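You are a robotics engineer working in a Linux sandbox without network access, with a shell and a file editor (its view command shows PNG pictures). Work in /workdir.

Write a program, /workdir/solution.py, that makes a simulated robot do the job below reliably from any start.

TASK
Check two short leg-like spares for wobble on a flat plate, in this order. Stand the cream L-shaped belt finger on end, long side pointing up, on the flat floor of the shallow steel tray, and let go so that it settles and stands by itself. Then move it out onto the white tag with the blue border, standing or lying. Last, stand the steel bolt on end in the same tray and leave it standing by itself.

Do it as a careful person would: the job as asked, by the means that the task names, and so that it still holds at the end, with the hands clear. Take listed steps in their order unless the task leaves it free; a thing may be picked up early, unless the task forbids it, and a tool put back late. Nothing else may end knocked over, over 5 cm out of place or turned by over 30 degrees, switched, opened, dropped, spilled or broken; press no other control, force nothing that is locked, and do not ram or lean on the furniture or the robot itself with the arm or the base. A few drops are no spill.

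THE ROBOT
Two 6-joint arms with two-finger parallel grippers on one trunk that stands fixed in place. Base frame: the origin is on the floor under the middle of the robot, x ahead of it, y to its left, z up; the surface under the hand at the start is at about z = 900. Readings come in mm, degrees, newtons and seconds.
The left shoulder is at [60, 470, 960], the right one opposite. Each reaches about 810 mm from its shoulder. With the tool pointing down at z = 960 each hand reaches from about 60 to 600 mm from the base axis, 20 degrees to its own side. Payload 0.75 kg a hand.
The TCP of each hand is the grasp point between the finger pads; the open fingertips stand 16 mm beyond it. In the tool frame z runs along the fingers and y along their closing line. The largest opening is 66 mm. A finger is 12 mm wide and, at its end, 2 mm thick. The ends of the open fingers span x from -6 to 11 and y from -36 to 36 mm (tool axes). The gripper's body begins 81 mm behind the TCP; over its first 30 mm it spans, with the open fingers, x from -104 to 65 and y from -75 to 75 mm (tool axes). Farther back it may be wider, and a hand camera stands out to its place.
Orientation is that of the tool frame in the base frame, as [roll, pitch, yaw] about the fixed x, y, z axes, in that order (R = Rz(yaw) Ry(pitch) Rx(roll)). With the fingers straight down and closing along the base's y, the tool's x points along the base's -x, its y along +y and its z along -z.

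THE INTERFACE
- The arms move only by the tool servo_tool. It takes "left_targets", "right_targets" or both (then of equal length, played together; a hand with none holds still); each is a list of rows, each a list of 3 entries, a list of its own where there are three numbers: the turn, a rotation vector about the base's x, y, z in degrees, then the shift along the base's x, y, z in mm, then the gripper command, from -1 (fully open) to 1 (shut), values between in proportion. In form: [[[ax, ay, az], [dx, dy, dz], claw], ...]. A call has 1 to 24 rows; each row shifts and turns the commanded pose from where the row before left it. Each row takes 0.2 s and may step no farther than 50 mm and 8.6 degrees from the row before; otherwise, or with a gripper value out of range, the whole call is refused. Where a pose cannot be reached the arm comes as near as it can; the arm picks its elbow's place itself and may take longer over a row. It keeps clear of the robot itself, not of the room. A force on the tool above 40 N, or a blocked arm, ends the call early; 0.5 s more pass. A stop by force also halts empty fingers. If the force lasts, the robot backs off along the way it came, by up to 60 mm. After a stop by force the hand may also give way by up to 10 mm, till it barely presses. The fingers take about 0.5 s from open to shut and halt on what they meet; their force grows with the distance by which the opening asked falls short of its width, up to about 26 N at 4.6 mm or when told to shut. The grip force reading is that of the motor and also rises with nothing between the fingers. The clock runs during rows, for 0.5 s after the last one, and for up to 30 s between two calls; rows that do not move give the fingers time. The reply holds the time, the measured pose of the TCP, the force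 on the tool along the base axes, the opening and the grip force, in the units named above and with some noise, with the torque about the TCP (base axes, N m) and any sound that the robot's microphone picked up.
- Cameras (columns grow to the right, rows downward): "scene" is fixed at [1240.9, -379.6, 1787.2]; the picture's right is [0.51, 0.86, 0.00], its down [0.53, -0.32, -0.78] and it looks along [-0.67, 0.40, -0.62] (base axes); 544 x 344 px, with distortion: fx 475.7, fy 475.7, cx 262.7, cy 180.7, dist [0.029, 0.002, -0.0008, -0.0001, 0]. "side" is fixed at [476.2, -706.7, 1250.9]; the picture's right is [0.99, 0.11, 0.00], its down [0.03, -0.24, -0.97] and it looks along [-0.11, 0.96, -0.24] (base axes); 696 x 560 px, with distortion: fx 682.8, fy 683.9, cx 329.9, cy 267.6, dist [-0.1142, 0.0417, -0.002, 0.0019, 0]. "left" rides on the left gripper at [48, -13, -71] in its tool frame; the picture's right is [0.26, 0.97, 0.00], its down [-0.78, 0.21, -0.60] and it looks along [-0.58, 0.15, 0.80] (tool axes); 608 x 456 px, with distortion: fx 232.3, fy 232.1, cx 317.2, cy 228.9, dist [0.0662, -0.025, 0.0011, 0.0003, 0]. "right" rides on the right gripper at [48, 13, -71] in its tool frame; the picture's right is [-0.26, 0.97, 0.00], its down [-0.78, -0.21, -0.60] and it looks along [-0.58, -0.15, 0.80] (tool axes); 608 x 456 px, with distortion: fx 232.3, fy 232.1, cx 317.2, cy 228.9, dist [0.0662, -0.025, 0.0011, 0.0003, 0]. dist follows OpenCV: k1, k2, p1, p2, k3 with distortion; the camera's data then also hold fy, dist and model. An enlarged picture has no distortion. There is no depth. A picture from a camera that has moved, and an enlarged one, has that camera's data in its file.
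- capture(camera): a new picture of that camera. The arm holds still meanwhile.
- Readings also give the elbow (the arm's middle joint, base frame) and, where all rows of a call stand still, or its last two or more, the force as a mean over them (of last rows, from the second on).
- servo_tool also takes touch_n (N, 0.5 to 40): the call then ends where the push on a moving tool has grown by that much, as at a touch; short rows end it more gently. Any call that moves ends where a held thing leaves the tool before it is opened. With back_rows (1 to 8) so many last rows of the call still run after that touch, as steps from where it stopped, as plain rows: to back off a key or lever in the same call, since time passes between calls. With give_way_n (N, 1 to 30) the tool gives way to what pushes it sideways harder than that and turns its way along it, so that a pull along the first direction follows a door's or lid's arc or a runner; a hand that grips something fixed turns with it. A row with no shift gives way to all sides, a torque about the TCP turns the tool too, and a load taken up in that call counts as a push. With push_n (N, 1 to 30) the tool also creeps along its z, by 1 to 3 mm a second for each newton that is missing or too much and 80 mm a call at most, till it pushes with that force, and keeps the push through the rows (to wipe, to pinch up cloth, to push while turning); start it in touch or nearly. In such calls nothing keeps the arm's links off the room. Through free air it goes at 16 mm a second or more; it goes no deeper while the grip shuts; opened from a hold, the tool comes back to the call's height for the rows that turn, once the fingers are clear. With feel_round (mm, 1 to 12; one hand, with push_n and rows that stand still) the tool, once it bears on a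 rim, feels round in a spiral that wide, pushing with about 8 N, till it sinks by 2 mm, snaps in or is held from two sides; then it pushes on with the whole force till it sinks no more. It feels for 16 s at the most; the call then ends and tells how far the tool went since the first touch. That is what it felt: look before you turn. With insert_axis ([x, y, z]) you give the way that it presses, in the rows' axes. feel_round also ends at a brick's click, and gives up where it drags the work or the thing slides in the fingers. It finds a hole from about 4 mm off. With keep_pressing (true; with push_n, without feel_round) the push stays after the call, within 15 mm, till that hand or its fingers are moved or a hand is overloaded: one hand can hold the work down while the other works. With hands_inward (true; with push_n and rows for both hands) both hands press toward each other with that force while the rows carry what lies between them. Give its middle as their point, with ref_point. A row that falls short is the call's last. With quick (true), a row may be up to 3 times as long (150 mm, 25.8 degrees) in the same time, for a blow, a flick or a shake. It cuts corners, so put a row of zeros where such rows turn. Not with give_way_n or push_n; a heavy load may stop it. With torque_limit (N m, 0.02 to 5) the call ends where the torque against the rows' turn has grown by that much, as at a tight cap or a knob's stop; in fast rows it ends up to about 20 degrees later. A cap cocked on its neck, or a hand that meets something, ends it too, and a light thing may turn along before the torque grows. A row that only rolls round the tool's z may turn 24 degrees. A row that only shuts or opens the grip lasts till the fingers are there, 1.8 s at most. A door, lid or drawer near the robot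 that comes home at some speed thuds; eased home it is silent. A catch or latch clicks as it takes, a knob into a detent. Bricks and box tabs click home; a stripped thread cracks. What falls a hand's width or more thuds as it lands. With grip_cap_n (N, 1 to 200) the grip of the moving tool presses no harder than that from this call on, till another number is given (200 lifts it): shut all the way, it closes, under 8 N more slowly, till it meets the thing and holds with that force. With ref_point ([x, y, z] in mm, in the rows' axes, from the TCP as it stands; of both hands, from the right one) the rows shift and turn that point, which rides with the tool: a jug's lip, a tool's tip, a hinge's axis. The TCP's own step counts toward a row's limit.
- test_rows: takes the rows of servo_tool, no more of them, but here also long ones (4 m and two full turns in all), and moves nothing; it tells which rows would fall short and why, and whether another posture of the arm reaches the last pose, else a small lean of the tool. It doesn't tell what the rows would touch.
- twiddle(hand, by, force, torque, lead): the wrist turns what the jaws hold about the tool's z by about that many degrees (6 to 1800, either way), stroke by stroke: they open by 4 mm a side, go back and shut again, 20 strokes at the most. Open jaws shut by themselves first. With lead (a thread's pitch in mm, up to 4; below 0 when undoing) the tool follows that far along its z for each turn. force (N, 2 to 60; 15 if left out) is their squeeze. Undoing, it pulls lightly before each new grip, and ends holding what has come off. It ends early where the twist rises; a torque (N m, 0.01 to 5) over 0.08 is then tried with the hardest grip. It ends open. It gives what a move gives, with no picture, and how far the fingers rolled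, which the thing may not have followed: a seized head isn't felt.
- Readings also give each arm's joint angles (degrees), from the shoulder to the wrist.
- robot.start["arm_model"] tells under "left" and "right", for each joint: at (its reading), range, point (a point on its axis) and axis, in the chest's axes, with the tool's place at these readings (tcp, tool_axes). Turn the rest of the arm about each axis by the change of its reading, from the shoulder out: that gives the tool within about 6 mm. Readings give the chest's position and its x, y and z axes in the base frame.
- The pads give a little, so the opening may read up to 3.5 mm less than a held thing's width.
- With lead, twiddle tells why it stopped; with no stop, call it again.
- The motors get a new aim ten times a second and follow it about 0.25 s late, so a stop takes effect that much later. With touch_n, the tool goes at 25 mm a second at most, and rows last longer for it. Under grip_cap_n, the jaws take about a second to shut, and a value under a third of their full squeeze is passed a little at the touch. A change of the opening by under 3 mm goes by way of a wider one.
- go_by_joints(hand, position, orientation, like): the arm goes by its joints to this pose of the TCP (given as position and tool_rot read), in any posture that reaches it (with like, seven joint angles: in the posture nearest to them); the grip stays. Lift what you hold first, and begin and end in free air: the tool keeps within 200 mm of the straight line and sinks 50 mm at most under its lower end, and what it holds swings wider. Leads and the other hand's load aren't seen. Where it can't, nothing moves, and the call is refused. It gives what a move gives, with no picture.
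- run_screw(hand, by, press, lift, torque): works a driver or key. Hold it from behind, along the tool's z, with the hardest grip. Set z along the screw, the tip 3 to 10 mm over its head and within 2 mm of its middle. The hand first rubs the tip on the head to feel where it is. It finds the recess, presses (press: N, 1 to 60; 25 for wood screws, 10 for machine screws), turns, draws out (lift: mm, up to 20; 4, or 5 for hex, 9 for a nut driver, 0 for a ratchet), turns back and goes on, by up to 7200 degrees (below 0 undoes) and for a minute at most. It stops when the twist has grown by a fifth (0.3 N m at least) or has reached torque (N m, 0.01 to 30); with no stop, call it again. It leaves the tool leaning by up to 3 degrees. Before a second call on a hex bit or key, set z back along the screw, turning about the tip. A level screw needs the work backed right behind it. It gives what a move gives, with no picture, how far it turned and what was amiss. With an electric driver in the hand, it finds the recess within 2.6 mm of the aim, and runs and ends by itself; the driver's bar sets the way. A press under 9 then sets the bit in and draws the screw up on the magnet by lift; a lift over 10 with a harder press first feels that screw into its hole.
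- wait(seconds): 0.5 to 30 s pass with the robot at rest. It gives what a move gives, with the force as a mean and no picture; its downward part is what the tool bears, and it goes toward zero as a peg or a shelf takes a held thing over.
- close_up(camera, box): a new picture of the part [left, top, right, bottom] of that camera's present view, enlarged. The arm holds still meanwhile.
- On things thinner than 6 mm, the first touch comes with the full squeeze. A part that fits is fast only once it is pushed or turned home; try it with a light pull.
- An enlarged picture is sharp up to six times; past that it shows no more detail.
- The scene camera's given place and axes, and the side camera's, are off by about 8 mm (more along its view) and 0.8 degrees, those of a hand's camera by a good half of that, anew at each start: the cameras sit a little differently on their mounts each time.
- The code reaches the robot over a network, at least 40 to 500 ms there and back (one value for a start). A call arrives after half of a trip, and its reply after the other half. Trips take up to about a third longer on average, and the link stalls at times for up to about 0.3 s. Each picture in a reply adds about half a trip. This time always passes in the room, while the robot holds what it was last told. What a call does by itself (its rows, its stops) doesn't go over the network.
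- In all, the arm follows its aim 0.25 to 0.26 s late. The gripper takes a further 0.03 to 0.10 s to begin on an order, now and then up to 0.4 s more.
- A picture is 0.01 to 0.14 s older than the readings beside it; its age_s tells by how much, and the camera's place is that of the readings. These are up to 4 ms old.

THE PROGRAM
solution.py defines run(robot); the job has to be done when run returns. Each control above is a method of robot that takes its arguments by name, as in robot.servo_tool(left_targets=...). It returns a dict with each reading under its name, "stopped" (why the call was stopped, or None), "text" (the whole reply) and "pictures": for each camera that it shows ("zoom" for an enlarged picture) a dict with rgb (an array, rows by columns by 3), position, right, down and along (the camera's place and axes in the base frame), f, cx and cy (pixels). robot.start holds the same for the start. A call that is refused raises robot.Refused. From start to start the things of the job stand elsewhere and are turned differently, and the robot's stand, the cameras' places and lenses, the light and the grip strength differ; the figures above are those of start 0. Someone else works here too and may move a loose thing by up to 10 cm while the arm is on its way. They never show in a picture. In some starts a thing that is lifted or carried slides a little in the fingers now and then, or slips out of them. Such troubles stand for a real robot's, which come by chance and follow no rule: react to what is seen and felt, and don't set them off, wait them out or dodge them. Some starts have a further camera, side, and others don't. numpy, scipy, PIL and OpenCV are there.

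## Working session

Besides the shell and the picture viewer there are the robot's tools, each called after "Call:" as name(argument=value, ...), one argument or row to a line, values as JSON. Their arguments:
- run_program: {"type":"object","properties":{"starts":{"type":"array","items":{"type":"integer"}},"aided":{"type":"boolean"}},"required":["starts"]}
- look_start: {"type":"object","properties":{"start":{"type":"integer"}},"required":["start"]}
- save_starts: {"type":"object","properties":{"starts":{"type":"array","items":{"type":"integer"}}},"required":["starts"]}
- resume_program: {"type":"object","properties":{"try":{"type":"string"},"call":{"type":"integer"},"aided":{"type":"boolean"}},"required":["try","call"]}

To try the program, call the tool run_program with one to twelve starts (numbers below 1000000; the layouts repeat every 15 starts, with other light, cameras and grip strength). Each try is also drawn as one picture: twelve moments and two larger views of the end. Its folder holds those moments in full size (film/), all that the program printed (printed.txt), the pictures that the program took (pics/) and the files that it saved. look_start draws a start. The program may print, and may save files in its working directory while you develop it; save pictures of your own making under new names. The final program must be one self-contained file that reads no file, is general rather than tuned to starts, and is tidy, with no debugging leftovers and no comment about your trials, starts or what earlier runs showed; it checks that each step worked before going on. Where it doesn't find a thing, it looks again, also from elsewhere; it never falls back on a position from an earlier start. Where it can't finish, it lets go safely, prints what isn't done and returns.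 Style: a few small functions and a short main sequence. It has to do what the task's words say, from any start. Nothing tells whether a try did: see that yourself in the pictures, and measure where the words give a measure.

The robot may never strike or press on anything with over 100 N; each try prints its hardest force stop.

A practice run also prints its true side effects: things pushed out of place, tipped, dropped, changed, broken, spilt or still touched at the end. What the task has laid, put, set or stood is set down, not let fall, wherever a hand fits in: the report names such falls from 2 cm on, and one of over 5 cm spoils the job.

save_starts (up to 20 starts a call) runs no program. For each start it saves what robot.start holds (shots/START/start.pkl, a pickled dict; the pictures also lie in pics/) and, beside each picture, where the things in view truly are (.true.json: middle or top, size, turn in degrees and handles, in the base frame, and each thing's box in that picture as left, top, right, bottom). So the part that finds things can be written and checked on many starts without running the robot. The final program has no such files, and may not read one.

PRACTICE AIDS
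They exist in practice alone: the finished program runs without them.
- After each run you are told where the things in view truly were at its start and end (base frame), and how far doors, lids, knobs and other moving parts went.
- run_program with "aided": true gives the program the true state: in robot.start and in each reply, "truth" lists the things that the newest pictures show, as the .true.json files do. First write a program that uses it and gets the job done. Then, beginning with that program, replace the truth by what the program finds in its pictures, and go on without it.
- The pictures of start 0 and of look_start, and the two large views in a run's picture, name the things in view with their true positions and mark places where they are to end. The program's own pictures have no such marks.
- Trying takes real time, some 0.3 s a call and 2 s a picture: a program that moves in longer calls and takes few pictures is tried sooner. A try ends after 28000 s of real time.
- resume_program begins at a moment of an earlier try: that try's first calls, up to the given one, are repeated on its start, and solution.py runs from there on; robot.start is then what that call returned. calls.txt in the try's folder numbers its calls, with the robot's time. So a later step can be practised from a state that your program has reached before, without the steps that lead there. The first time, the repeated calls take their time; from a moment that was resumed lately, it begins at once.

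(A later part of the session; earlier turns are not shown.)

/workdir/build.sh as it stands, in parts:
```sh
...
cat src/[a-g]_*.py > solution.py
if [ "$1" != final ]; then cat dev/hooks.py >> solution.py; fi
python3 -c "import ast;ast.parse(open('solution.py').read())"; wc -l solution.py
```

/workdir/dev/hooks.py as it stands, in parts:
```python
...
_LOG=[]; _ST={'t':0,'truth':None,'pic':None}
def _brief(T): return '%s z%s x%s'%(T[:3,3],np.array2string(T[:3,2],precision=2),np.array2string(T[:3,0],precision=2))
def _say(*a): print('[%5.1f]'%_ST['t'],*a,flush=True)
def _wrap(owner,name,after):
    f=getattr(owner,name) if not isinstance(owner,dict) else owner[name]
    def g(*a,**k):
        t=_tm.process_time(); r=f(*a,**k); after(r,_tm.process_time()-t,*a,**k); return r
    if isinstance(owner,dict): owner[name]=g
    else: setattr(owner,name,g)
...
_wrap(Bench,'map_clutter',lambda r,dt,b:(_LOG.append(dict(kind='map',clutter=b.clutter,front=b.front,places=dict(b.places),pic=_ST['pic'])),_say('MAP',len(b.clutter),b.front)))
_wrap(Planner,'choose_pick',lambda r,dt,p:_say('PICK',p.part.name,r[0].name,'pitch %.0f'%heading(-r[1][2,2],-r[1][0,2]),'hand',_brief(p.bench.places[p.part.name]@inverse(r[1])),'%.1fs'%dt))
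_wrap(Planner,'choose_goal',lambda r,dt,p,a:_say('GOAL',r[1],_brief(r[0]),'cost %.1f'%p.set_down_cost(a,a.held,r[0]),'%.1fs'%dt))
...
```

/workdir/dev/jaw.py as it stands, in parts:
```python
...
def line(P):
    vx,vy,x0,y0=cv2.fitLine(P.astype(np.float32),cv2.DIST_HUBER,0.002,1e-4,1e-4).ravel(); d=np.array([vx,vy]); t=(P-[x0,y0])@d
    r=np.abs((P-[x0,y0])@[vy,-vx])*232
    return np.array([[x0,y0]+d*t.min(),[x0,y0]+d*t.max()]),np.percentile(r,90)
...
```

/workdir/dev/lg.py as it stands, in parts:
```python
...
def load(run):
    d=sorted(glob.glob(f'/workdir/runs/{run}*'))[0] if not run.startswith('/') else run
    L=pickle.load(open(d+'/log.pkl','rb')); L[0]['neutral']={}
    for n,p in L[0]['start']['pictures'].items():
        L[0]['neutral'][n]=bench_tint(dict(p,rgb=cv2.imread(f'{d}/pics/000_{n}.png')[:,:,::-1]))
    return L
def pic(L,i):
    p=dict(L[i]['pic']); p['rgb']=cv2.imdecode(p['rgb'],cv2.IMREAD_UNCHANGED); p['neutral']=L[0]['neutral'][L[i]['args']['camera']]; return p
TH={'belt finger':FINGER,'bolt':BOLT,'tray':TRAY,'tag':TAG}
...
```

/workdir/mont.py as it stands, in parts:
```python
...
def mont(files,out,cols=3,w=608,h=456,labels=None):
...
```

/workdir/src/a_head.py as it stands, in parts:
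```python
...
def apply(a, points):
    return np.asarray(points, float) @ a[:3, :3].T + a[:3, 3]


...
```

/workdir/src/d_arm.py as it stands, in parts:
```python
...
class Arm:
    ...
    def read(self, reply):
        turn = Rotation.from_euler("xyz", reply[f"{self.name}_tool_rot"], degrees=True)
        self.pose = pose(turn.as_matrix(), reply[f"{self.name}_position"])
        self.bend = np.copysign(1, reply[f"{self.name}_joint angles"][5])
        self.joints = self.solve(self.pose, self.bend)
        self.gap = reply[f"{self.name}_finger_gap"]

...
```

Call:
run_program(
  starts=[0,2,3,8],
  aided=true,
)

```text
start 0: the program ran to its end; ended at 347 s after 166 calls; force stops 0; side effects: none; picture: runs/012_start0/film.png
truly, at the start (base frame, mm): spare belt finger middle [412.0, -31.0, 915.0], turned 0.0 degrees; weighing tray inside top [440.0, 100.0, 901.0], turned 0.0 degrees; batch tag middle [674.0, 196.0, 901.0], turned 49.0 degrees; bolt middle [420.0, 250.0, 909.0], turned 0.0 degrees; marker pen middle [380.0, -230.0, 909.0], turned 0.0 degrees; weighing tray middle [440.0, 100.0, 909.0], turned 0.0 degrees; plate group middle [625.0, 330.0, 983.0], turned 0.0 degrees; gauge jaw middle [610.0, -194.0, 952.0], slid to 0.0 (shut 27.0, open 0.0); plate group middle [625.0, 405.0, 983.0], turned 0.0 degrees; plate group middle [625.0, 480.0, 983.0], turned 0.0 degrees; setting block middle [570.0, -355.0, 950.0], turned 0.0 degrees
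truly, at the end (base frame, mm): spare belt finger middle [678.0, 197.0, 950.0], turned -100.0 degrees; weighing tray inside top [440.0, 100.0, 901.0], turned 0.0 degrees; batch tag middle [674.0, 196.0, 901.0], turned 49.0 degrees; bolt middle [440.0, 96.0, 929.0], turned -151.0 degrees; bench scale tare button middle [552.0, -601.0, 956.0], slid to -0.0 (shut 0.0, open 2.0); marker pen middle [380.0, -230.0, 909.0], turned 0.0 degrees
truly, parts that move: gauge jaw slides from 27 (shut) to 0 (open) mm: 0 at the start, 0 to 0 on the way, 0 at the end; test button slides from 0 (shut) to 4 (open) mm: -0 at the start, -0 to -0 on the way, -0 at the end; bench scale tare button slides from 0 (shut) to 2 (open) mm: -0 at the start, -0 to -0 on the way, -0 at the end; top bench drawer slides from 0 (shut) to 380 (open) mm: 0 at the start, 0 to 0 on the way, 0 at the end; middle bench drawer slides from 0 (shut) to 380 (open) mm: 0 at the start, 0 to 0 on the way, 0 at the end
.  0.1 3.5] [-0.3  0.   1. ]
[315.5]   fit #203 bolt reach 8 0.55 0.55 0.55 [395.   93.6 946.7] z[0. 0. 1.] x[-0.98 -0.19  0.  ] 0.4s
[315.5]  held [-0.6  0.4 13.8] pitch 60.8 side -0.1 gap 8.5
[315.5]   fit #205 tray reach 50 0.76 0.76 0.75 [447.9  98.3 910.5] z[-0.04  0.02  1.  ] x[1.   0.01 0.04] 1.0s
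[315.5]  spot tray moved [ 2.6 -2.9  9.7] [-1.5 -2.1  0.8]
[319.7]  glide [433.4  96.2 987.9] err [-1.8 -1.1 -2. ] [ 0.6  0.4 -1. ]
[319.7]   fit #208 bolt reach 8 0.52 0.52 0.51 [447.1  98.  940.1] z[-0.02  0.01  1.  ] x[-0.99 -0.15 -0.02] 0.4s
[319.7]  held [-0.4  0.5 14.7] pitch 59.7 side -0.4 gap 8.5
[321.9]  glide [433.7  96.6 969.1] err [-1.  -0.4  0.4] [-0.9  0.4  0.4]
[326.1]  touch [436.5  94.9 956.3] above lowest 17.6
[326.1]   fit #213 bolt reach 8 0.54 0.54 0.53 [447.4  94.1 909. ] z[0.02 0.07 1.  ] x[-0.98 -0.2   0.03] 0.5s
[326.1]  held [-0.4  0.2 13.4] pitch 61.8 side -0.1 gap 8.5
[329.0]  grip 12 gap 12.5 [436.7  95.  956.2]
[330.1]  grip 32 gap 32.5 [436.4  95.1 955.8]
[333.1]  glide [370.4  88.3 988.2] err [-1.8  3.4 -5. ] [0.3 0.7 0.8]
[340.0]  travel left [ 198.9  554.2 1153.9] err [-1.1 -5.8  3.9] [-0.1 -1.   0.2] q [ 31.9 -34.1 102.2  -0.6 111.1  11.5] 0.1s
[340.0]   fit #220 tray reach 30 0.84 0.84 0.84 [435.4 106.2 889.8] z[-0.   -0.01  1.  ] x[-1.    0.01  0.  ] 1.1s
[340.0] FOUND tray [445.1 100.3 909.7] [445.1 100.4 900.7] z[-0.   -0.01  1.  ] x[-1.    0.01  0.  ]
[340.0]   fit #222 bolt reach 30 0.45 0.45 0.45 [444.9  98.6 900. ] z[ 0.01 -0.01  1.  ] x[0.3  0.95 0.01] 0.9s
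[340.0] FOUND bolt [445.3  98.1 928.9] [445.   98.5 900.2] z[ 0.01 -0.01  1.  ] x[0.3  0.95 0.01]
[340.0]   fit #224 tag reach 30 0.75 0.75 0.75 [677.8 194.9 904.2] z[ 0.   -0.01  1.  ] x[-0.65 -0.76 -0.01] 0.8s
[340.0] FOUND tag [675.7 197.  901.4] [675.7 197.  900.9] z[ 0.   -0.01  1.  ] x[-0.65 -0.76 -0.01]
[340.0]   fit #226 belt finger reach 30 0.68 0.68 0.68 [690.7 198.9 896.4] z[-0.01  0.    1.  ] x[-0.98  0.19 -0.01] 1.5s
[340.0] FOUND belt finger [678.  199.2 949.2] [693.3 196.3 900.3] z[-0.01  0.    1.  ] x[-0.98  0.19 -0.01]
[340.0]   fit #228 tray reach 30 0.84 0.84 0.84 [435.4 106.2 889.7] z[-0.   -0.01  1.  ] x[ 1.   -0.01  0.  ] 1.1s
[340.0] FOUND tray [445.1 100.3 909.7] [445.1 100.4 900.7] z[-0.   -0.01  1.  ] x[ 1.   -0.01  0.  ]
[340.0]   fit #230 bolt reach 30 0.45 0.45 0.45 [444.5  98.8 899.8] z[ 0.02 -0.01  1.  ] x[0.32 0.95 0.01] 1.0s
[340.0] FOUND bolt [445.3  98.2 928.9] [444.9  98.5 900.2] z[ 0.02 -0.01  1.  ] x[0.32 0.95 0.01]
Done.

start 2: the program ran to its end; ended at 297 s after 153 calls; force stops 0; side effects: none; picture: runs/012_start2/film.png
truly, at the start (base frame, mm): spare belt finger middle [412.0, -231.0, 915.0], turned 0.0 degrees; weighing tray inside top [440.0, -100.0, 901.0], turned 0.0 degrees; batch tag middle [652.0, -144.0, 901.0], turned 42.0 degrees; bolt middle [420.0, 50.0, 909.0], turned 0.0 degrees; marker pen middle [380.0, -430.0, 909.0], turned 0.0 degrees; weighing tray middle [440.0, -100.0, 909.0], turned 0.0 degrees; gauge jaw middle [610.0, -394.0, 952.0], slid to 0.0 (shut 27.0, open 0.0); setting block middle [570.0, -555.0, 950.0], turned 0.0 degrees; plate group middle [625.0, 130.0, 983.0], turned 0.0 degrees; plate group middle [625.0, 205.0, 983.0], turned 0.0 degrees; plate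 group middle [625.0, 280.0, 983.0], turned 0.0 degrees; test button middle [720.0, -500.0, 950.0], slid to -0.0 (shut 0.0, open 4.0)
truly, at the end (base frame, mm): spare belt finger middle [654.0, -143.0, 950.0], turned -79.0 degrees; weighing tray inside top [440.0, -100.0, 901.0], turned 0.0 degrees; batch tag middle [652.0, -144.0, 901.0], turned 42.0 degrees; bolt middle [426.0, -103.0, 929.0], turned 164.0 degrees; marker pen middle [380.0, -430.0, 909.0], turned 0.0 degrees; rubber stamp middle [542.0, 630.0, 939.0], turned 90.0 degrees; setting block middle [570.0, -555.0, 950.0], turned 0.0 degrees
truly, parts that move: gauge jaw slides from 27 (shut) to 0 (open) mm: 0 at the start, 0 to 0 on the way, 0 at the end; test button slides from 0 (shut) to 4 (open) mm: -0 at the start, -0 to -0 on the way, -0 at the end; tester power switch turns from 0 (shut) to 60 (open) degrees: 0 at the start, 0 to 0 on the way, 0 at the end; top bench drawer slides from 0 (shut) to 380 (open) mm: 0 at the start, 0 to 0 on the way, 0 at the end; middle bench drawer slides from 0 (shut) to 380 (open) mm: 0 at the start, 0 to 0 on the way, 0 at the end
.53 0.53 0.53 [447.5 -89.4 897.1] z[0.03 0.01 1.  ] x[ 1.    0.02 -0.03] 0.6s
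[261.4]  spot tray moved [14.7  2.4 -4.2] [0.2 1.2 0.4]
[266.3]  glide [424.9 -85.  979.3] err [ 1.1 -0.5  0.6] [ 0.4 -0.3 -0.2]
[266.3]   fit #189 bolt reach 8 0.43 0.43 0.40 [436.8 -91.1 928.3] z[-0.01  0.    1.  ] x[-0.87  0.49 -0.01] 0.4s
[266.3]   fit #191 bolt reach 32 0.44 0.37 0.36 [435.3 -90.5 929. ] z[ 0.01 -0.01  1.  ] x[-0.86  0.5   0.02] 0.6s
[266.3]  held [ 2.2  0.2 15.3] pitch 62.0 side 0.2 gap 8.2
[270.4]  glide [424.4 -85.9 957.4] err [ 0.6 -1.5 -0.4] [ 0.6 -0.3 -0.3]
[274.4]  touch [427.1 -88.2 951. ] above lowest 23.2
[274.4]   fit #197 bolt reach 8 0.42 0.41 0.41 [436.1 -93.5 900.7] z[ 0.02 -0.01  1.  ] x[-0.87  0.5   0.02] 0.5s
[274.4]   fit #199 bolt reach 32 0.38 0.38 0.37 [434.8 -93.1 901.3] z[ 0.04 -0.02  1.  ] x[-0.86  0.51  0.05] 0.5s
[274.4]  held [ 2.5  0.1 14.4] pitch 61.8 side 0.6 gap 8.2
[277.6]  grip 12 gap 12.2 [428.2 -88.5 951.8]
[279.0]  grip 32 gap 32.2 [428.5 -88.5 952.3]
[282.2]  glide [369.7 -52.8 983. ] err [-1.8  3.1 -5.4] [0.8 0.6 0.3]
[290.9]  travel left [ 197.7  555.1 1149.6] err [-2.3 -4.9 -0.4] [-0.1 -0.3 -0.1] q [ 32.  -34.1 103.1  -0.3 110.9  12. ] 0.1s
[290.9]   fit #206 tray reach 30 0.83 0.83 0.83 [439.5 -91.  906.9] z[0.01 0.01 1.  ] x[-1.   -0.01  0.01] 1.0s
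[290.9] FOUND tray [434.  -91.  910.2] [433.9 -91.  901.2] z[0.01 0.01 1.  ] x[-1.   -0.01  0.01]
[290.9]   fit #208 bolt reach 30 0.48 0.48 0.48 [425.7 -94.2 905.8] z[-0.01  0.01  1.  ] x[-0.85 -0.52  0.  ] 1.0s
[290.9] FOUND bolt [419.5 -93.9 928.9] [419.7 -94.2 900.1] z[-0.01  0.01  1.  ] x[-0.85 -0.52  0.  ]
[290.9]   fit #210 tag reach 30 0.68 0.68 0.68 [ 657.1 -132.3  913.8] z[0.01 0.01 1.  ] x[-0.73 -0.68  0.01] 0.9s
[290.9] FOUND tag [ 648.5 -133.2  901.3] [ 648.5 -133.2  900.8] z[0.01 0.01 1.  ] x[-0.73 -0.68  0.01]
[290.9]   fit #212 belt finger reach 30 0.60 0.60 0.60 [ 668.5 -129.4  911. ] z[0.03 0.02 1.  ] x[-0.98 -0.2   0.03] 1.2s
[290.9] FOUND belt finger [ 647.4 -132.3  949.6] [ 660.7 -130.2  900.1] z[0.03 0.02 1.  ] x[-0.98 -0.2   0.03]
[290.9]   fit #214 tray reach 30 0.82 0.82 0.82 [439.9 -91.  907.2] z[0.01 0.01 1.  ] x[ 1.    0.01 -0.01] 1.3s
[290.9] FOUND tray [434.  -90.9 910.3] [433.9 -91.  901.3] z[0.01 0.01 1.  ] x[ 1.    0.01 -0.01]
[290.9]   fit #216 bolt reach 30 0.49 0.49 0.49 [424.9 -94.2 905.1] z[0.   0.01 1.  ] x[ 0.86  0.51 -0.01] 0.9s
[290.9] FOUND bolt [419.7 -93.8 928.9] [419.6 -94.2 900.1] z[0.   0.01 1.  ] x[ 0.86  0.51 -0.01]
Done.

start 3: the program ran to its end; ended at 373 s after 195 calls; force stops 0; side effects: none; picture: runs/012_start3/film.png
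truly, at the start (base frame, mm): spare belt finger middle [462.0, -231.0, 915.0], turned 0.0 degrees; weighing tray inside top [490.0, -100.0, 901.0], turned 0.0 degrees; batch tag middle [635.0, -190.0, 901.0], turned -59.0 degrees; bolt middle [470.0, 50.0, 909.0], turned 0.0 degrees; weighing tray middle [490.0, -100.0, 909.0], turned 0.0 degrees; marker pen middle [430.0, -430.0, 909.0], turned 0.0 degrees; gauge jaw middle [660.0, -394.0, 952.0], slid to 0.0 (shut 27.0, open 0.0); plate group middle [675.0, 130.0, 983.0], turned 0.0 degrees; plate group middle [675.0, 205.0, 983.0], turned 0.0 degrees; setting block middle [620.0, -555.0, 950.0], turned 0.0 degrees
truly, at the end (base frame, mm): spare belt finger middle [638.0, -196.0, 950.0], turned -99.0 degrees; weighing tray inside top [490.0, -100.0, 901.0], turned 0.0 degrees; batch tag middle [635.0, -190.0, 901.0], turned -59.0 degrees; bolt middle [479.0, 44.0, 909.0], turned 0.0 degrees; marker pen middle [430.0, -430.0, 909.0], turned 0.0 degrees
truly, parts that move: gauge jaw slides from 27 (shut) to 0 (open) mm: 0 at the start, 0 to 0 on the way, 0 at the end; test button slides from 0 (shut) to 4 (open) mm: -0 at the start, -0 to -0 on the way, -0 at the end; tester power switch turns from 0 (shut) to 60 (open) degrees: 0 at the start, 0 to 0 on the way, 0 at the end; front test probe slides from 0 (shut) to 3 (open) mm: -0 at the start, -0 to -0 on the way, -0 at the end; probe arm turns from 0 (shut) to 100 (open) degrees: 100 at the start, 100 to 100 on the way, 100 at the end; top bench drawer slides from 0 (shut) to 380 (open) mm: 0 at the start, 0 to 0 on the way, 0 at the end; middle bench drawer slides from 0 (shut) to 380 (open) mm: 0 at the start, 0 to 0 on the way, 0 at the end
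-2.  -5.4 -1.9] [ 0.  -0.7 -0.6] q [ 31.9 -34.5 103.7  -0.4 110.2  12.4] 0.2s
[307.2]   fit #229 tray reach 30 0.82 0.82 0.82 [ 489.3 -105.2  896.3] z[ 0.01 -0.    1.  ] x[ 1.   -0.   -0.01] 1.1s
[307.2] FOUND tray [ 491.9 -102.6  909.6] [ 491.8 -102.6  900.6] z[ 0.01 -0.    1.  ] x[ 1.   -0.   -0.01]
[307.2]   fit #231 bolt reach 30 0.71 0.71 0.71 [445.3  41.8 906.8] z[ 1.    0.01 -0.05] x[0.05 0.01 1.  ] 0.9s
[307.2] FOUND bolt [475.2  43.  907.1] [446.4  42.5 908.7] z[ 1.    0.01 -0.05] x[0.05 0.01 1.  ]
[307.2] PICK bolt left pitch 135 hand [477.9  43.1 918.6] z[ 0.67  0.01 -0.74] x[-0.74 -0.01 -0.67] 11.1s
[328.8]  travel left [430.8  45.6 976.2] err [3.  3.  1.8] [-0.6  0.3 -0.1] q [-60.7  28.2  75.3  41.5  60.5 -77.8] 0.2s
[330.0]  glide [427.9  45.9 970.8] err [ 0.1  3.3 -3.6] [0.6 0.6 0.5]
[330.0]   fit #236 bolt reach 45 0.55 0.55 0.54 [444.   28.6 918.5] z[ 1.   -0.01 -0.01] x[0.01 0.05 1.  ] 0.4s
[330.0]  spot bolt moved [ -2.4 -14.7  11.2] [-2.7 -2.7 -1.3]
[332.5]  glide [450.7  25.8 956.8] err [-1.4 -2.1  0.4] [-0.1  0.2 -0.7]
[332.5]   fit #239 bolt reach 12 0.57 0.57 0.57 [443.   29.9 917.2] z[ 1.   -0.   -0.02] x[0.02 0.03 1.  ] 0.7s
[332.5]  spot bolt moved [-1.   1.8 -2.4] [-1.3 -1.8 -1. ]
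[335.1]  glide [475.3  30.8 939.2] err [1.2 0.7 1.2] [ 0.2 -0.3  0.4]
[341.2]  touch [476.1  30.6 925.7] above lowest 12.7
[342.2]  grip 0 gap 8.3 [474.9  28.1 925.8]
[345.9]  glide [478.2  29.4 959.6] err [3.3 1.3 1.8] [-0.3 -0.1  0.3]
[345.9]   fit #248 bolt reach 8 0.52 0.51 0.51 [441.7  29.1 949.7] z[ 1.   -0.   -0.02] x[0.02 0.   1.  ] 0.6s
[345.9]  held [ 4.5  0.  10.9] pitch 136.2 side -0.2 gap 8.3
Setback: there is no safe way to set the bolt down.
[356.4]  touch [479.7  27.2 925.5] above lowest 45.5
[357.8]  grip 12 gap 12.6 [479.2  27.3 925.4]
[358.9]  grip 32 gap 32.4 [477.7  24.6 925.7]
[362.2]  glide [423.9  33.1 973.9] err [ 0.2  5.9 -3.8] [0.  0.5 1.3]
[371.1]  travel left [ 197.9  554.  1150.6] err [-2.1 -6.   0.6] [ 0.1 -0.4 -0.4] q [ 31.4 -34.3 103.   -0.1 110.9  11.8] 0.2s
[371.1]   fit #261 tray reach 30 0.82 0.82 0.82 [ 488.9 -106.7  895.7] z[0.01 0.   1.  ] x[ 1.   -0.   -0.01] 1.1s
[371.1] FOUND tray [ 491.8 -103.8  909.6] [ 491.7 -103.8  900.6] z[0.01 0.   1.  ] x[ 1.   -0.   -0.01]
[371.1]   fit #263 bolt reach 30 0.72 0.72 0.72 [450.8  38.6 907.6] z[ 1.    0.02 -0.05] x[0.05 0.   1.  ] 1.0s
[371.1] FOUND bolt [480.1  39.6 907.2] [451.4  39.  908.7] z[ 1.    0.02 -0.05] x[0.05 0.   1.  ]
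Not done: putting the bolt on the tray.

start 8: the program ran to its end; ended at 387 s after 182 calls; force stops 0; side effects: none; picture: runs/012_start8/film.png
truly, at the start (base frame, mm): spare belt finger middle [462.0, -281.0, 915.0], turned 0.0 degrees; weighing tray inside top [490.0, -150.0, 901.0], turned 0.0 degrees; batch tag middle [671.0, -178.0, 901.0], turned 171.0 degrees; bolt middle [470.0, 0.0, 909.0], turned 0.0 degrees; marker pen middle [430.0, -480.0, 909.0], turned 0.0 degrees; weighing tray middle [490.0, -150.0, 909.0], turned 0.0 degrees; gauge jaw middle [660.0, -444.0, 952.0], slid to 0.0 (shut 27.0, open 0.0); setting block middle [620.0, -605.0, 950.0], turned 0.0 degrees; plate group middle [675.0, 80.0, 983.0], turned 0.0 degrees; plate group middle [675.0, 155.0, 983.0], turned 0.0 degrees; test button middle [770.0, -550.0, 950.0], slid to -0.0 (shut 0.0, open 4.0); plate group middle [675.0, 230.0, 983.0], turned 0.0 degrees
truly, at the end (base frame, mm): spare belt finger middle [676.0, -180.0, 950.0], turned -71.0 degrees; weighing tray inside top [490.0, -150.0, 901.0], turned 0.0 degrees; batch tag middle [671.0, -178.0, 901.0], turned 171.0 degrees; bolt middle [489.0, -148.0, 929.0], turned -172.0 degrees; marker pen middle [430.0, -480.0, 909.0], turned 0.0 degrees
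truly, parts that move: gauge jaw slides from 27 (shut) to 0 (open) mm: 0 at the start, 0 to 0 on the way, 0 at the end; test button slides from 0 (shut) to 4 (open) mm: -0 at the start, -0 to -0 on the way, -0 at the end; tester power switch turns from 0 (shut) to 60 (open) degrees: 0 at the start, 0 to 0 on the way, 0 at the end; front test probe slides from 0 (shut) to 3 (open) mm: -0 at the start, -0 to -0 on the way, -0 at the end; top bench drawer slides from 0 (shut) to 380 (open) mm: 0 at the start, 0 to 0 on the way, 0 at the end; middle bench drawer slides from 0 (shut) to 380 (open) mm: 0 at the start, 0 to 0 on the way, 0 at the end
  ] x[-1.   -0.04 -0.03] 0.7s
[351.9]  spot tray moved [3.9 4.8 6.7] [-3.9 -1.8  2.1]
[357.4]  glide [ 483.3 -141.5  993.1] err [ 0.  -0.3  0.2] [-0.3 -0.   0.2]
[357.4]   fit #229 bolt reach 8 0.43 0.43 0.40 [ 497.3 -148.3  940.1] z[-0.02  0.07  1.  ] x[-0.99  0.12 -0.02] 0.5s
[357.4]   fit #231 bolt reach 32 0.34 0.32 0.32 [ 520.7 -151.7  963. ] z[-0.79  0.17  0.59] x[-0.6  0.  -0.8] 0.6s
[357.4]  held [ 3.9 -0.5 18. ] pitch 59.2 side -0.3 gap 8.4
[361.0]  glide [ 484.  -141.2  972.3] err [0.4 0.1 1.4] [ 0.3 -0.2  0.2]
[365.4]  touch [ 484.8 -141.4  958.4] above lowest 17.5
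[365.4]   fit #236 bolt reach 8 0.49 0.47 0.47 [ 497.8 -146.9  906. ] z[-0.03  0.06  1.  ] x[-0.99  0.15 -0.04] 0.5s
[365.4]   fit #238 bolt reach 32 0.48 0.48 0.47 [ 495.  -145.8  907.1] z[-0.06  0.06  1.  ] x[-0.99  0.11 -0.07] 0.7s
[365.4]  held [ 4.3 -0.3 16.1] pitch 58.5 side -0.3 gap 8.4
[368.8]  grip 12 gap 12.5 [ 484.5 -141.5  952.9]
[369.9]  grip 32 gap 32.5 [ 484.4 -141.6  952.7]
[373.1]  glide [ 419.7 -129.   995.2] err [-0.9 -1.6  5.7] [ 0.2 -0.  -0.6]
[380.2]  travel right [ 198.1 -554.4 1149.6] err [-1.9  5.6 -0.4] [-0.  -0.7  0.3] q [-31.9 -34.4 103.3   0.4 110.5 -12. ] 0.1s
[380.2]   fit #245 tray reach 30 0.85 0.85 0.85 [ 496.5 -151.3  904.9] z[-0.    0.01  1.  ] x[1. 0. 0.] 1.1s
[380.2] FOUND tray [ 493.1 -151.3  909.9] [ 493.2 -151.4  900.9] z[-0.    0.01  1.  ] x[1. 0. 0.]
[380.2]   fit #247 bolt reach 30 0.52 0.52 0.52 [ 496.5 -149.   905.2] z[0.   0.01 1.  ] x[-0.6  -0.8   0.01] 0.9s
[380.2] FOUND bolt [ 492.1 -148.9  928.9] [ 492.1 -149.2  900.1] z[0.   0.01 1.  ] x[-0.6  -0.8   0.01]
[380.2]   fit #249 tag reach 30 0.78 0.78 0.78 [ 680.6 -178.4  911.9] z[0.01 0.   1.  ] x[ 0.99 -0.15 -0.01] 0.7s
[380.2] FOUND tag [ 674.3 -179.3  901.3] [ 674.3 -179.3  900.8] z[0.01 0.   1.  ] x[ 0.99 -0.15 -0.01]
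[380.2]   fit #251 belt finger reach 30 0.59 0.59 0.59 [ 698.1 -175.7  909.8] z[-0.01  0.01  1.  ] x[-0.96 -0.27 -0.01] 1.4s
[380.2] FOUND belt finger [ 677.5 -180.2  949.2] [ 692.4 -176.6  900.3] z[-0.01  0.01  1.  ] x[-0.96 -0.27 -0.01]
[380.2]   fit #253 tray reach 30 0.85 0.85 0.85 [ 496.5 -151.3  904.9] z[-0.    0.01  1.  ] x[1. 0. 0.] 0.7s
[380.2] FOUND tray [ 493.2 -151.3  909.9] [ 493.2 -151.4  900.9] z[-0.    0.01  1.  ] x[1. 0. 0.]
[380.2]   fit #255 bolt reach 30 0.53 0.53 0.53 [ 496.1 -149.   904.7] z[-0.    0.01  1.  ] x[-0.59 -0.81  0.01] 0.7s
[380.2] FOUND bolt [ 492.1 -148.9  928.9] [ 492.2 -149.2  900.1] z[-0.    0.01  1.  ] x[-0.59 -0.81  0.01]
Done.
```

```bash
cd /workdir && python3 - <<'EOF'
s=open('dev/hooks.py').read()
s=s.replace("def _say(*a): print('[%5.1f]'%_ST['t'],*a,flush=True)","_TR=open('trace.txt','w'); _print=print\ndef _say(*a): _print('[%5.1f]'%_ST['t'],*a,flush=True,file=_TR)\ndef print(*a): _say(*a); _print('%.0f'%_ST['t'],*[str(x)[:90] for x in a])")
s=s.replace("_wrap(Planner,'choose_pick',lambda r,dt,p:_say(","_wrap(Planner,'__init__',lambda r,dt,p,b,part,site:_LOG.append(dict(kind='plan',t=_ST['t'],part=part.name,site=site and site.name,places=dict(b.places),offset=b.offset,front=b.front,held=[a.held if a.part else None for a in b.arms])))\n_wrap(Planner,'choose_pick',lambda r,dt,p:_say(")
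open('dev/hooks.py','w').write(s)
EOF
grep -E "PICK|GOAL|Setback|MAP|spot" runs/012_start3/printed.txt | cut -c1-150 | sed -n 1,30p; for s in 0 2 8; do echo $s; grep -E "PICK|GOAL|Setback|MAP" runs/012_start$s/printed.txt | cut -c1-140; done
cat > dev/mapv.py <<'EOF'
import sys; sys.path.insert(0,'/workdir/dev')
from lg import *
ims=[];lab=[]
for run in sys.argv[1:]:
    L=load(run); e=[e for e in L if e['kind']=='map'][0]; c=e['clutter']
    H=np.zeros((45,81)); ix=((c[:,0]-200)/14+.5).astype(int); iy=((c[:,1]+560)/14+.5).astype(int); np.maximum.at(H,(ix,iy),c[:,2]-893)
    im=cv2.resize(cv2.applyColorMap((H*1.35).astype(np.uint8),cv2.COLORMAP_JET),None,fx=7,fy=7,interpolation=cv2.INTER_NEAREST)
    for n,T in e['places'].items():
        P=apply(T,TH[n].shape.corners); cv2.polylines(im,[cv2.convexHull(((P[:,1::-1]-[-567,193])/2).astype(np.int32))],True,(255,255,255),1)
    cv2.line(im,(0,int((e['front']-193)/2)),(600,int((e['front']-193)/2)),(0,255,255),1)
    ims+=[pic(L,e['pic'])['rgb'][:,:,::-1].copy(),im]; lab+=[run,'']
mont(ims,'/workdir/m.png',4,400,250,lab)
EOF
python3 dev/mapv.py 012_start3 012_start8 012_start2 012_start0
```

```text
[ 10.6] MAP 16190 298
[ 10.6] PICK belt finger right pitch 105 hand [ 468.9 -213.1  918.1] z[-0.01  0.27 -0.96] x[-0.01 -0.96 -0.27] 1.7s
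[ 39.7]  spot belt finger moved [ -6.1 -23.6  -1.8] [-0.6 -1.1  2.2]
Setback: the belt finger is not where it was seen.
[ 55.7] PICK belt finger right pitch 66 hand [ 426.  -230.4  917.1] z[-0.2  -0.34 -0.92] x[-0.41 -0.82  0.4 ] 0.5s
[ 68.5]  spot belt finger moved [ -3.4 -10.8   0.7] [-0.8 -2.2  1.6]
[ 71.3]  spot belt finger moved [-0.9  0.8 -0.5] [-0.7 -1.9  1.8]
[ 85.4] GOAL True [ 506. -105.  901.] z[0. 0. 1.] x[-1.  0.  0.] cost 0.8 0.2s
Setback: the tray is not where it was seen.
[108.8] GOAL True [ 506.1 -105.   901. ] z[0. 0. 1.] x[-1.  0.  0.] cost 0.9 0.2s
[113.0]  spot tray moved [1.2 5.8 1.5] [-2.6 -1.7  1.6]
[136.3] PICK belt finger right pitch 54 hand [ 501.  -103.7  954. ] z[ 0.81  0.02 -0.58] x[-0.58  0.   -0.81] 0.4s
[148.6]  spot belt finger moved [-0.   5.1  1.8] [-3.3 -1.4  1.3]
[151.2]  spot belt finger moved [-0.3 -0.5 -0.6] [-3.4 -1.6  1.6]
[158.0] GOAL True [ 650.9 -191.7  901. ] z[0. 0. 1.] x[-0.98  0.17  0.  ] cost 0.9 0.1s
[163.7]  spot tag moved [ 0.1 -3.5  2.6] [-1.8 -0.4  1.9]
[189.6] PICK bolt left pitch 135 hand [473.6  48.6 918.6] z[ 0.67  0.01 -0.74] x[-0.74 -0.02 -0.67] 5.7s
Setback: the bolt is not where it was seen.
[221.6] PICK bolt left pitch 135 hand [473.6  48.6 918.6] z[ 0.67  0.01 -0.74] x[-0.74 -0.02 -0.67] 5.8s
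[237.9]  spot bolt moved [  4.  -16.4   3. ] [-0.8  4.3 -1.2]
[240.9]  spot bolt moved [-7.7  2.   6.3] [-0.9 -1.8 -1.1]
Setback: there is no safe way to set the bolt down.
Setback: there is no safe way to set the bolt down.
Setback: there is no safe way to set the bolt down.
Setback: there is no safe way to set the bolt down.
Setback: there is no safe way to set the bolt down.
Setback: there is no safe way to set the bolt down.
Setback: there is no safe way to set the bolt down.
Setback: there is no safe way to set the bolt down.
Setback: there is no safe way to set the bolt down.
0
[  9.8] MAP 9417 284
[  9.8] PICK belt finger left pitch -54 hand [435.5 -28.1 918.8] z[-0.01 -0.57 -0.82] x[ 0.01  0.82 -0.57] 0.7s
Setback: the belt finger is not where it was seen.
[ 54.0] PICK belt finger left pitch -48 hand [372.7 -83.8 918.5] z[-0.2  -0.65 -0.73] x[ 0.21  0.7  -0.68] 1.5s
[ 91.7] GOAL True [462.  101.6 901. ] z[0. 0. 1.] x[-0.94 -0.34  0.  ] cost 0.2 0.1s
[130.5] PICK belt finger left pitch 54 hand [457.3 107.1 954.3] z[ 0.75  0.32 -0.57] x[-0.52 -0.24 -0.82] 0.4s
[152.7] GOAL True [690.5 194.3 901. ] z[0. 0. 1.] x[-0.98  0.17  0.  ] cost 1.4 0.0s
[187.0] PICK bolt left pitch -90 hand [436.1 249.5 916.4] z[-0.04  0.   -1.  ] x[ 1.    0.01 -0.04] 3.6s
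[217.3] GOAL False [452.  257.9 908.7] z[-0.96 -0.26 -0.06] x[-0.06 -0.02  1.  ] cost 0.1 3.0s
[267.6] PICK bolt left pitch 60 hand [397.9 240.8 916.5] z[ 0.56  0.12 -0.82] x[0.8  0.16 0.58] 0.8s
[297.0] GOAL True [444.9 101.4 901. ] z[0. 0. 1.] x[-0.98 -0.17  0.  ] cost 0.4 0.2s
2
[ 10.0] MAP 11889 242
[ 10.0] PICK belt finger right pitch 66 hand [ 398.5 -238.7  917. ] z[-0.   -0.44 -0.9 ] x[ 0.04 -0.9   0.44] 0.4s
[ 52.6] GOAL True [ 449.  -102.8  901. ] z[0. 0. 1.] x[-1.  0.  0.] cost 0.7 0.2s
[ 90.2] PICK belt finger right pitch 60 hand [438.6 -86.3 953.5] z[ 0.87  0.   -0.5 ] x[-0.5  -0.01 -0.87] 0.3s
[111.9] GOAL True [ 663.4 -130.7  901. ] z[0. 0. 1.] x[-0.98 -0.17  0.  ] cost 0.9 0.1s
[141.6] PICK bolt left pitch 120 hand [417.8  60.8 918.8] z[ 0.44  0.01 -0.9 ] x[-0.9  -0.03 -0.44] 5.8s
[176.6] GOAL False [355.3 131.6 908.7] z[-0.71 -0.71 -0.06] x[-0.04 -0.04  1.  ] cost 0.3 6.3s
[220.1] PICK bolt left pitch 60 hand [309.1 107.1 916.7] z[ 0.39  0.38 -0.84] x[0.59 0.59 0.55] 0.7s
[246.7] GOAL True [418.  -91.9 901. ] z[0. 0. 1.] x[-0.87  0.5   0.  ] cost 0.4 0.1s
8
[ 10.4] MAP 10322 326
[ 10.4] PICK belt finger right pitch 66 hand [ 478.  -295.8  917. ] z[ 0.   -0.44 -0.9 ] x[ 0.03 -0.9   0.44] 0.4s
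[ 61.0] GOAL True [ 514.1 -163.3  901. ] z[0. 0. 1.] x[-1.  0.  0.] cost 0.9 0.2s
[102.2] PICK belt finger right pitch 54 hand [ 504.  -154.8  954.1] z[ 0.81  0.01 -0.58] x[-0.58 -0.02 -0.81] 0.4s
[126.8] GOAL True [ 690.9 -174.4  901. ] z[0. 0. 1.] x[-0.94 -0.34  0.  ] cost 2.2 0.0s
[156.8] PICK bolt left pitch 135 hand [478.1   0.4 918.6] z[ 0.67  0.01 -0.75] x[-0.75 -0.01 -0.67] 7.2s
[194.0] GOAL False [424.2 105.7 908.7] z[-0.   -1.   -0.06] x[-0.   -0.06  1.  ] cost 2.5 2.8s
[233.7] PICK bolt left pitch 120 hand [428.4  69.2 918.8] z[-0.   -0.44 -0.9 ] x[ 0.04  0.9  -0.44] 8.8s
[270.1] GOAL False [385.  102.4 908.7] z[-0.26 -0.96 -0.06] x[-0.02 -0.06  1.  ] cost 0.2 6.4s
[306.8] PICK bolt right pitch 60 hand [375.8  51.1 916.7] z[ 0.15  0.52 -0.84] x[0.22 0.81 0.54] 0.5s
[336.3] GOAL True [ 492.8 -151.9  901. ] z[0. 0. 1.] x[-0.98  0.17  0.  ] cost 0.4 0.2s
```

View /workdir/m.png

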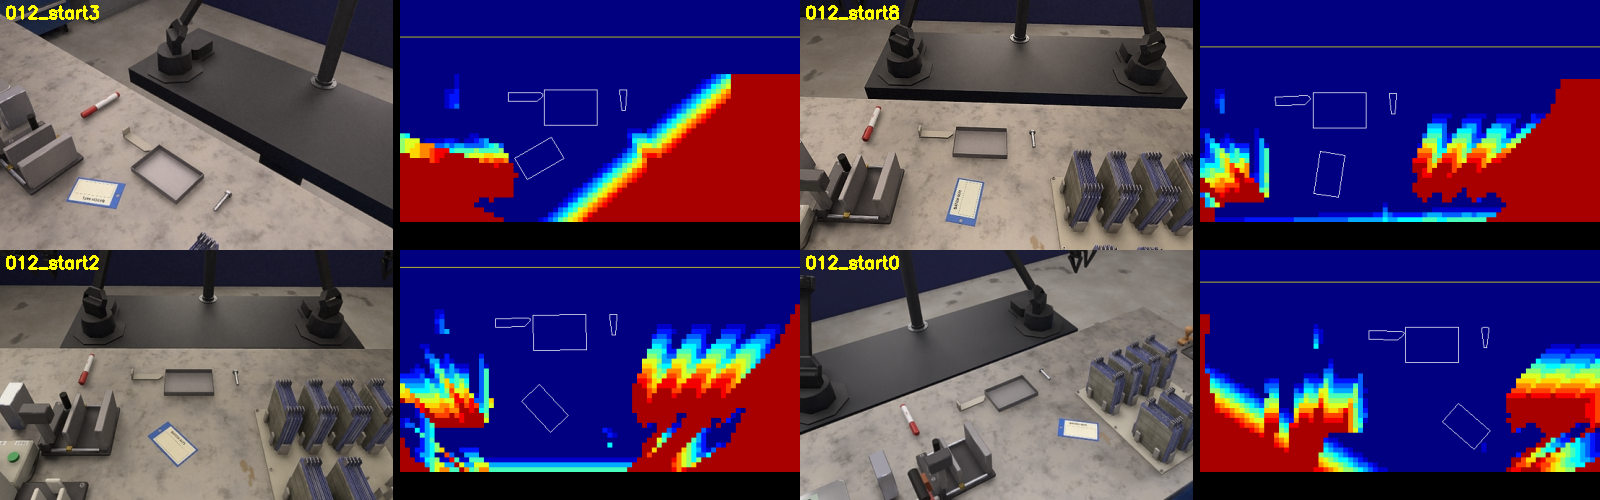

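```bash
cd /workdir; ls; cat src/a_head.py src/b_shapes.py
```

```text
build.sh
dev
m.png
m_scene.png
mont.py
pics
runs
shots
solution.py
src
src_v1
start0
tab.py
"""Stand the belt finger in the tray, move it onto the tag, then stand the bolt in the tray.

Things are found by fitting their outlines to enlarged pictures. A lying part is gripped with the
hand leaning one way and set down with it leaning the other way, which stands the part on end.
Poses are 4 x 4 matrices in the base frame, lengths are in mm and angles in degrees.
"""
from collections import namedtuple
from contextlib import suppress
from functools import lru_cache, partial
from itertools import product

import cv2
import numpy as np
from scipy.ndimage import map_coordinates, maximum_filter1d
from scipy.spatial import ConvexHull
from scipy.spatial.transform import Rotation

BENCH = 900.0
X, Y, Z = np.eye(3)


class Setback(Exception):
    """A step did not work out; looking again and repeating it may help."""


# ---------------------------------------------------------------- geometry

def spin(axis, degrees=1.0):
    return cv2.Rodrigues(np.radians(np.asarray(axis, float) * degrees))[0]


def pose(rotation=np.eye(3), position=(0, 0, 0)):
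    result = np.eye(4)
    result[:3, :3], result[:3, 3] = rotation, position
    return result


def inverse(a):
    return np.linalg.inv(a)


def apply(a, points):
    return np.asarray(points, float) @ a[:3, :3].T + a[:3, 3]


def shifted(a, by):
    return pose(a[:3, :3], a[:3, 3] + by)


def turned(a, rotation, about):
    return pose(rotation @ a[:3, :3], about + rotation @ (a[:3, 3] - about))


def turn_between(a, b):
    """The rotation vector that takes the orientation of pose a to that of pose b."""
    return Rotation.from_matrix(b[:3, :3] @ a[:3, :3].T).as_rotvec(degrees=True)


def length(v):
    return np.linalg.norm(v, axis=-1)


def unit(v):
    return v / np.maximum(length(v), 1e-9)[..., None]


def heading(x, y):
    return np.degrees(np.arctan2(y, x))


def arccos(cosine):
    return np.degrees(np.arccos(np.clip(cosine, -1, 1)))


def angle(a, b):
    return arccos(unit(a) @ unit(b))


# ---------------------------------------------------------------- shapes

def block(xs, ys, zs):
    return np.array(list(product(xs, ys, zs)), float)


def prism(sides, radius, zs):
    turns = (np.arange(sides) + 0.5) * 2 * np.pi / sides
    return np.array([[radius * np.cos(t), radius * np.sin(t), z] for t in turns for z in zs])


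def walls(outer, inner, floor, top):
    """Four mitred walls between two rectangles, each given as (x0, x1, y0, y1)."""
    corners = [(0, 2), (1, 2), (1, 3), (0, 3), (0, 2)]
    return [np.array([[box[i], box[j], z] for i, j in corners[k:k + 2]
                      for box, low in ((outer, 0), (inner, floor)) for z in (low, top)]) for k in range(4)]


class Shape:
    """A union of convex solids, with sample points along the edges of all but the fillers."""

    def __init__(self, solids, spacing, fillers=(), creases=True):
        hulls = [ConvexHull(s) for s in [*solids, *fillers]]
        self.planes = [np.unique(h.equations.round(5), axis=0) for h in hulls]
        self.corners = np.vstack(solids)
        self.middle = (self.corners.min(0) + self.corners.max(0)) / 2
        self.radius = length(self.corners - self.middle).max()
        samples = []
        for hull in hulls[:len(solids)]:
            for i, k in product(range(len(hull.simplices)), range(3)):
                j = hull.neighbors[i, k]
                a, b = hull.points[np.delete(hull.simplices[i], k)]
                faces = hull.equations[[i, j], :3]
                if i < j and faces[0] @ faces[1] < 0.999:
                    count = int(length(b - a) / spacing + 0.5)
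                    samples += [[a + (b - a) * (n + 0.5) / count, unit(b - a), *faces] for n in range(count)]
        self.points, self.along, self.face_a, self.face_b = np.array(samples).transpose(1, 0, 2)
        self.sharp = creases & ((self.face_a * self.face_b).sum(1) < 0.8)

    def blocks(self, eye, points, upto=1.0):
        """Which rays from the eye through the points meet the shape within that share of the way."""
        met = np.zeros(len(points), bool)
        for planes in self.planes:
            rate = (points - eye) @ planes[:, :3].T
            at = -(planes[:, :3] @ eye + planes[:, 3]) / np.where(rate == 0, 1e-9, rate)
            enter = np.maximum(np.where(rate < 0, at, 0).max(1), 0)
            met |= enter < np.minimum(np.where(rate >= 0, at, np.inf).min(1), upto)
        return met

    def edges(self, eye):
        """The edge samples seen from the eye: points, directions, and which of them are outlines."""
        rays = eye - self.points
        front_a, front_b = (rays * self.face_a).sum(1) > 0, (rays * self.face_b).sum(1) > 0
        outline = front_a ^ front_b
        seen = np.flatnonzero(outline | (front_a & self.sharp))
        lifted = self.points[seen] + 0.1 * unit(self.face_a + self.face_b)[seen] + 0.5 * unit(rays[seen])
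        seen = seen[~self.blocks(eye, lifted)]
        return self.points[seen], self.along[seen], outline[seen]

    def probes(self, eye, count=48):
        """Points on the seen edges, their directions, and points just inside and just outside the outline."""
        points, along, outline = self.edges(eye)
        groups, across = [points, along], unit(np.cross(along, points - eye))[outline]
        for offset, inside in ((2.5, True), (4.0, False)):
            near = np.vstack([points[outline] + offset * across, points[outline] - offset * across])
            groups.append(near[self.blocks(eye, near, np.inf) == inside])
        return [group[np.linspace(0, len(group) - 1, count).astype(int)] for group in groups]

    def distance(self, place, points):
        """About how far the nearest of the points is from the shape; below zero inside it."""
        near = points[length(points - apply(place, self.middle)) < self.radius + 50]
        local = apply(inverse(place), near).T
        return min((planes[:, :3] @ local + planes[:, 3:]).max(0).min(initial=50) for planes in self.planes)

    def height(self, place):
        return apply(place, self.corners)[:, 2].min() - BENCH

    def resting(self, rotation, spot):
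        """The pose in which it rests on the bench, so turned, with its middle over the spot."""
        place = pose(rotation, spot - rotation @ self.middle)
        return shifted(place, -self.height(place) * Z)


# rests: the ways a thing lies on the bench; leans: the ways it may lie on a rim; tint: its colour against
# the bench's. A part's z runs up from the face it is to stand on, and the finger's foot points along x.
# A part is pinched at its hold, from one of its sides (heading, width). A site has spots to set it on.
Thing = namedtuple("Thing", "name shape tint rests leans hold sides spots", defaults=[[np.eye(3)]] + [[]] * 4)
BLADE = [(-12, 0), (12, 0), (12, 82), (-2, 98), (-8, 98), (-12, 90)]
FINGER = Thing(
    "belt finger",
    Shape([np.array([[x, y, z] for x in (0, 6) for y, z in BLADE]), block((6, 30), (-12, 12), (0, 6))], 3),
    tint=0.023, rests=[np.eye(3), spin(Y, -90), spin(X, 90), spin(X, -90), spin(Y, 104.5)],
    leans=[spin(Y, -74), spin(Y, -103), spin(X, 74), spin(X, -74), spin(Y, 88)],
    hold=np.array([3, 0, 50]), sides=[(0, 24), (90, 6), (180, 24), (270, 6)])
BOLT = Thing(
    "bolt", Shape([prism(6, 9.6, (0, 7)), prism(16, 4.8, (7, 57.5))], 1.6),
    tint=-0.031, rests=[np.eye(3), spin(Y, -93.5)], leans=[spin(Y, -72), spin(Y, -115)],
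    hold=np.array([0, 0, 41]), sides=[(yaw + askew, 10) for yaw in range(0, 360, 60) for askew in (0, -12, 12)])
TRAY = Thing(
    "tray", Shape(walls((-50, 50, -75, 75), (-49, 49, -74, 74), 1, 18), 5, [block((-49, 49), (-74, 74), (0, 0.8))]),
    tint=-0.031, spots=[(0, 0, 1), (0, 30, 1), (0, -30, 1), (15, 0, 1), (-15, 0, 1)])
TAG = Thing(
    "tag", Shape(walls((-60, 60, -35, 35), (-55, 42, -30, 30), 0, 1), 5),
    tint=-0.25, spots=[(0, 0, 1), (18, 0, 1), (-22, 0, 1)])

# The gripper, in the tool frame.
PINCH = np.array([1, 0, 5])
PADS = block((-6, 10), [0], [16])
BODY = Shape([block((-104, 65), (-75, 75), (-125, -81)), block((-28, 55), (-70, 70), (-81, -55)),
              block((-40, 40), (-40, 40), (-240, -125))], 30)


@lru_cache
def jaws(gap):
    wedge = np.array([[x, y, 16.4] for x in (-2.3, 8) for y in (0.2, 0.4)]
                     + [[x, y, -60] for x in (-27.4, 24.5) for y in (6.5, 30.5)])
    knuckle = block((-22, 26), (6, 48), (-66, -36))
    wedges, knuckles = ([(solid + Y * gap / 2) * [1, side, 1] for side in (1, -1)] for solid in (wedge, knuckle))
    return Shape(wedges, 1.5, knuckles, creases=False)
```

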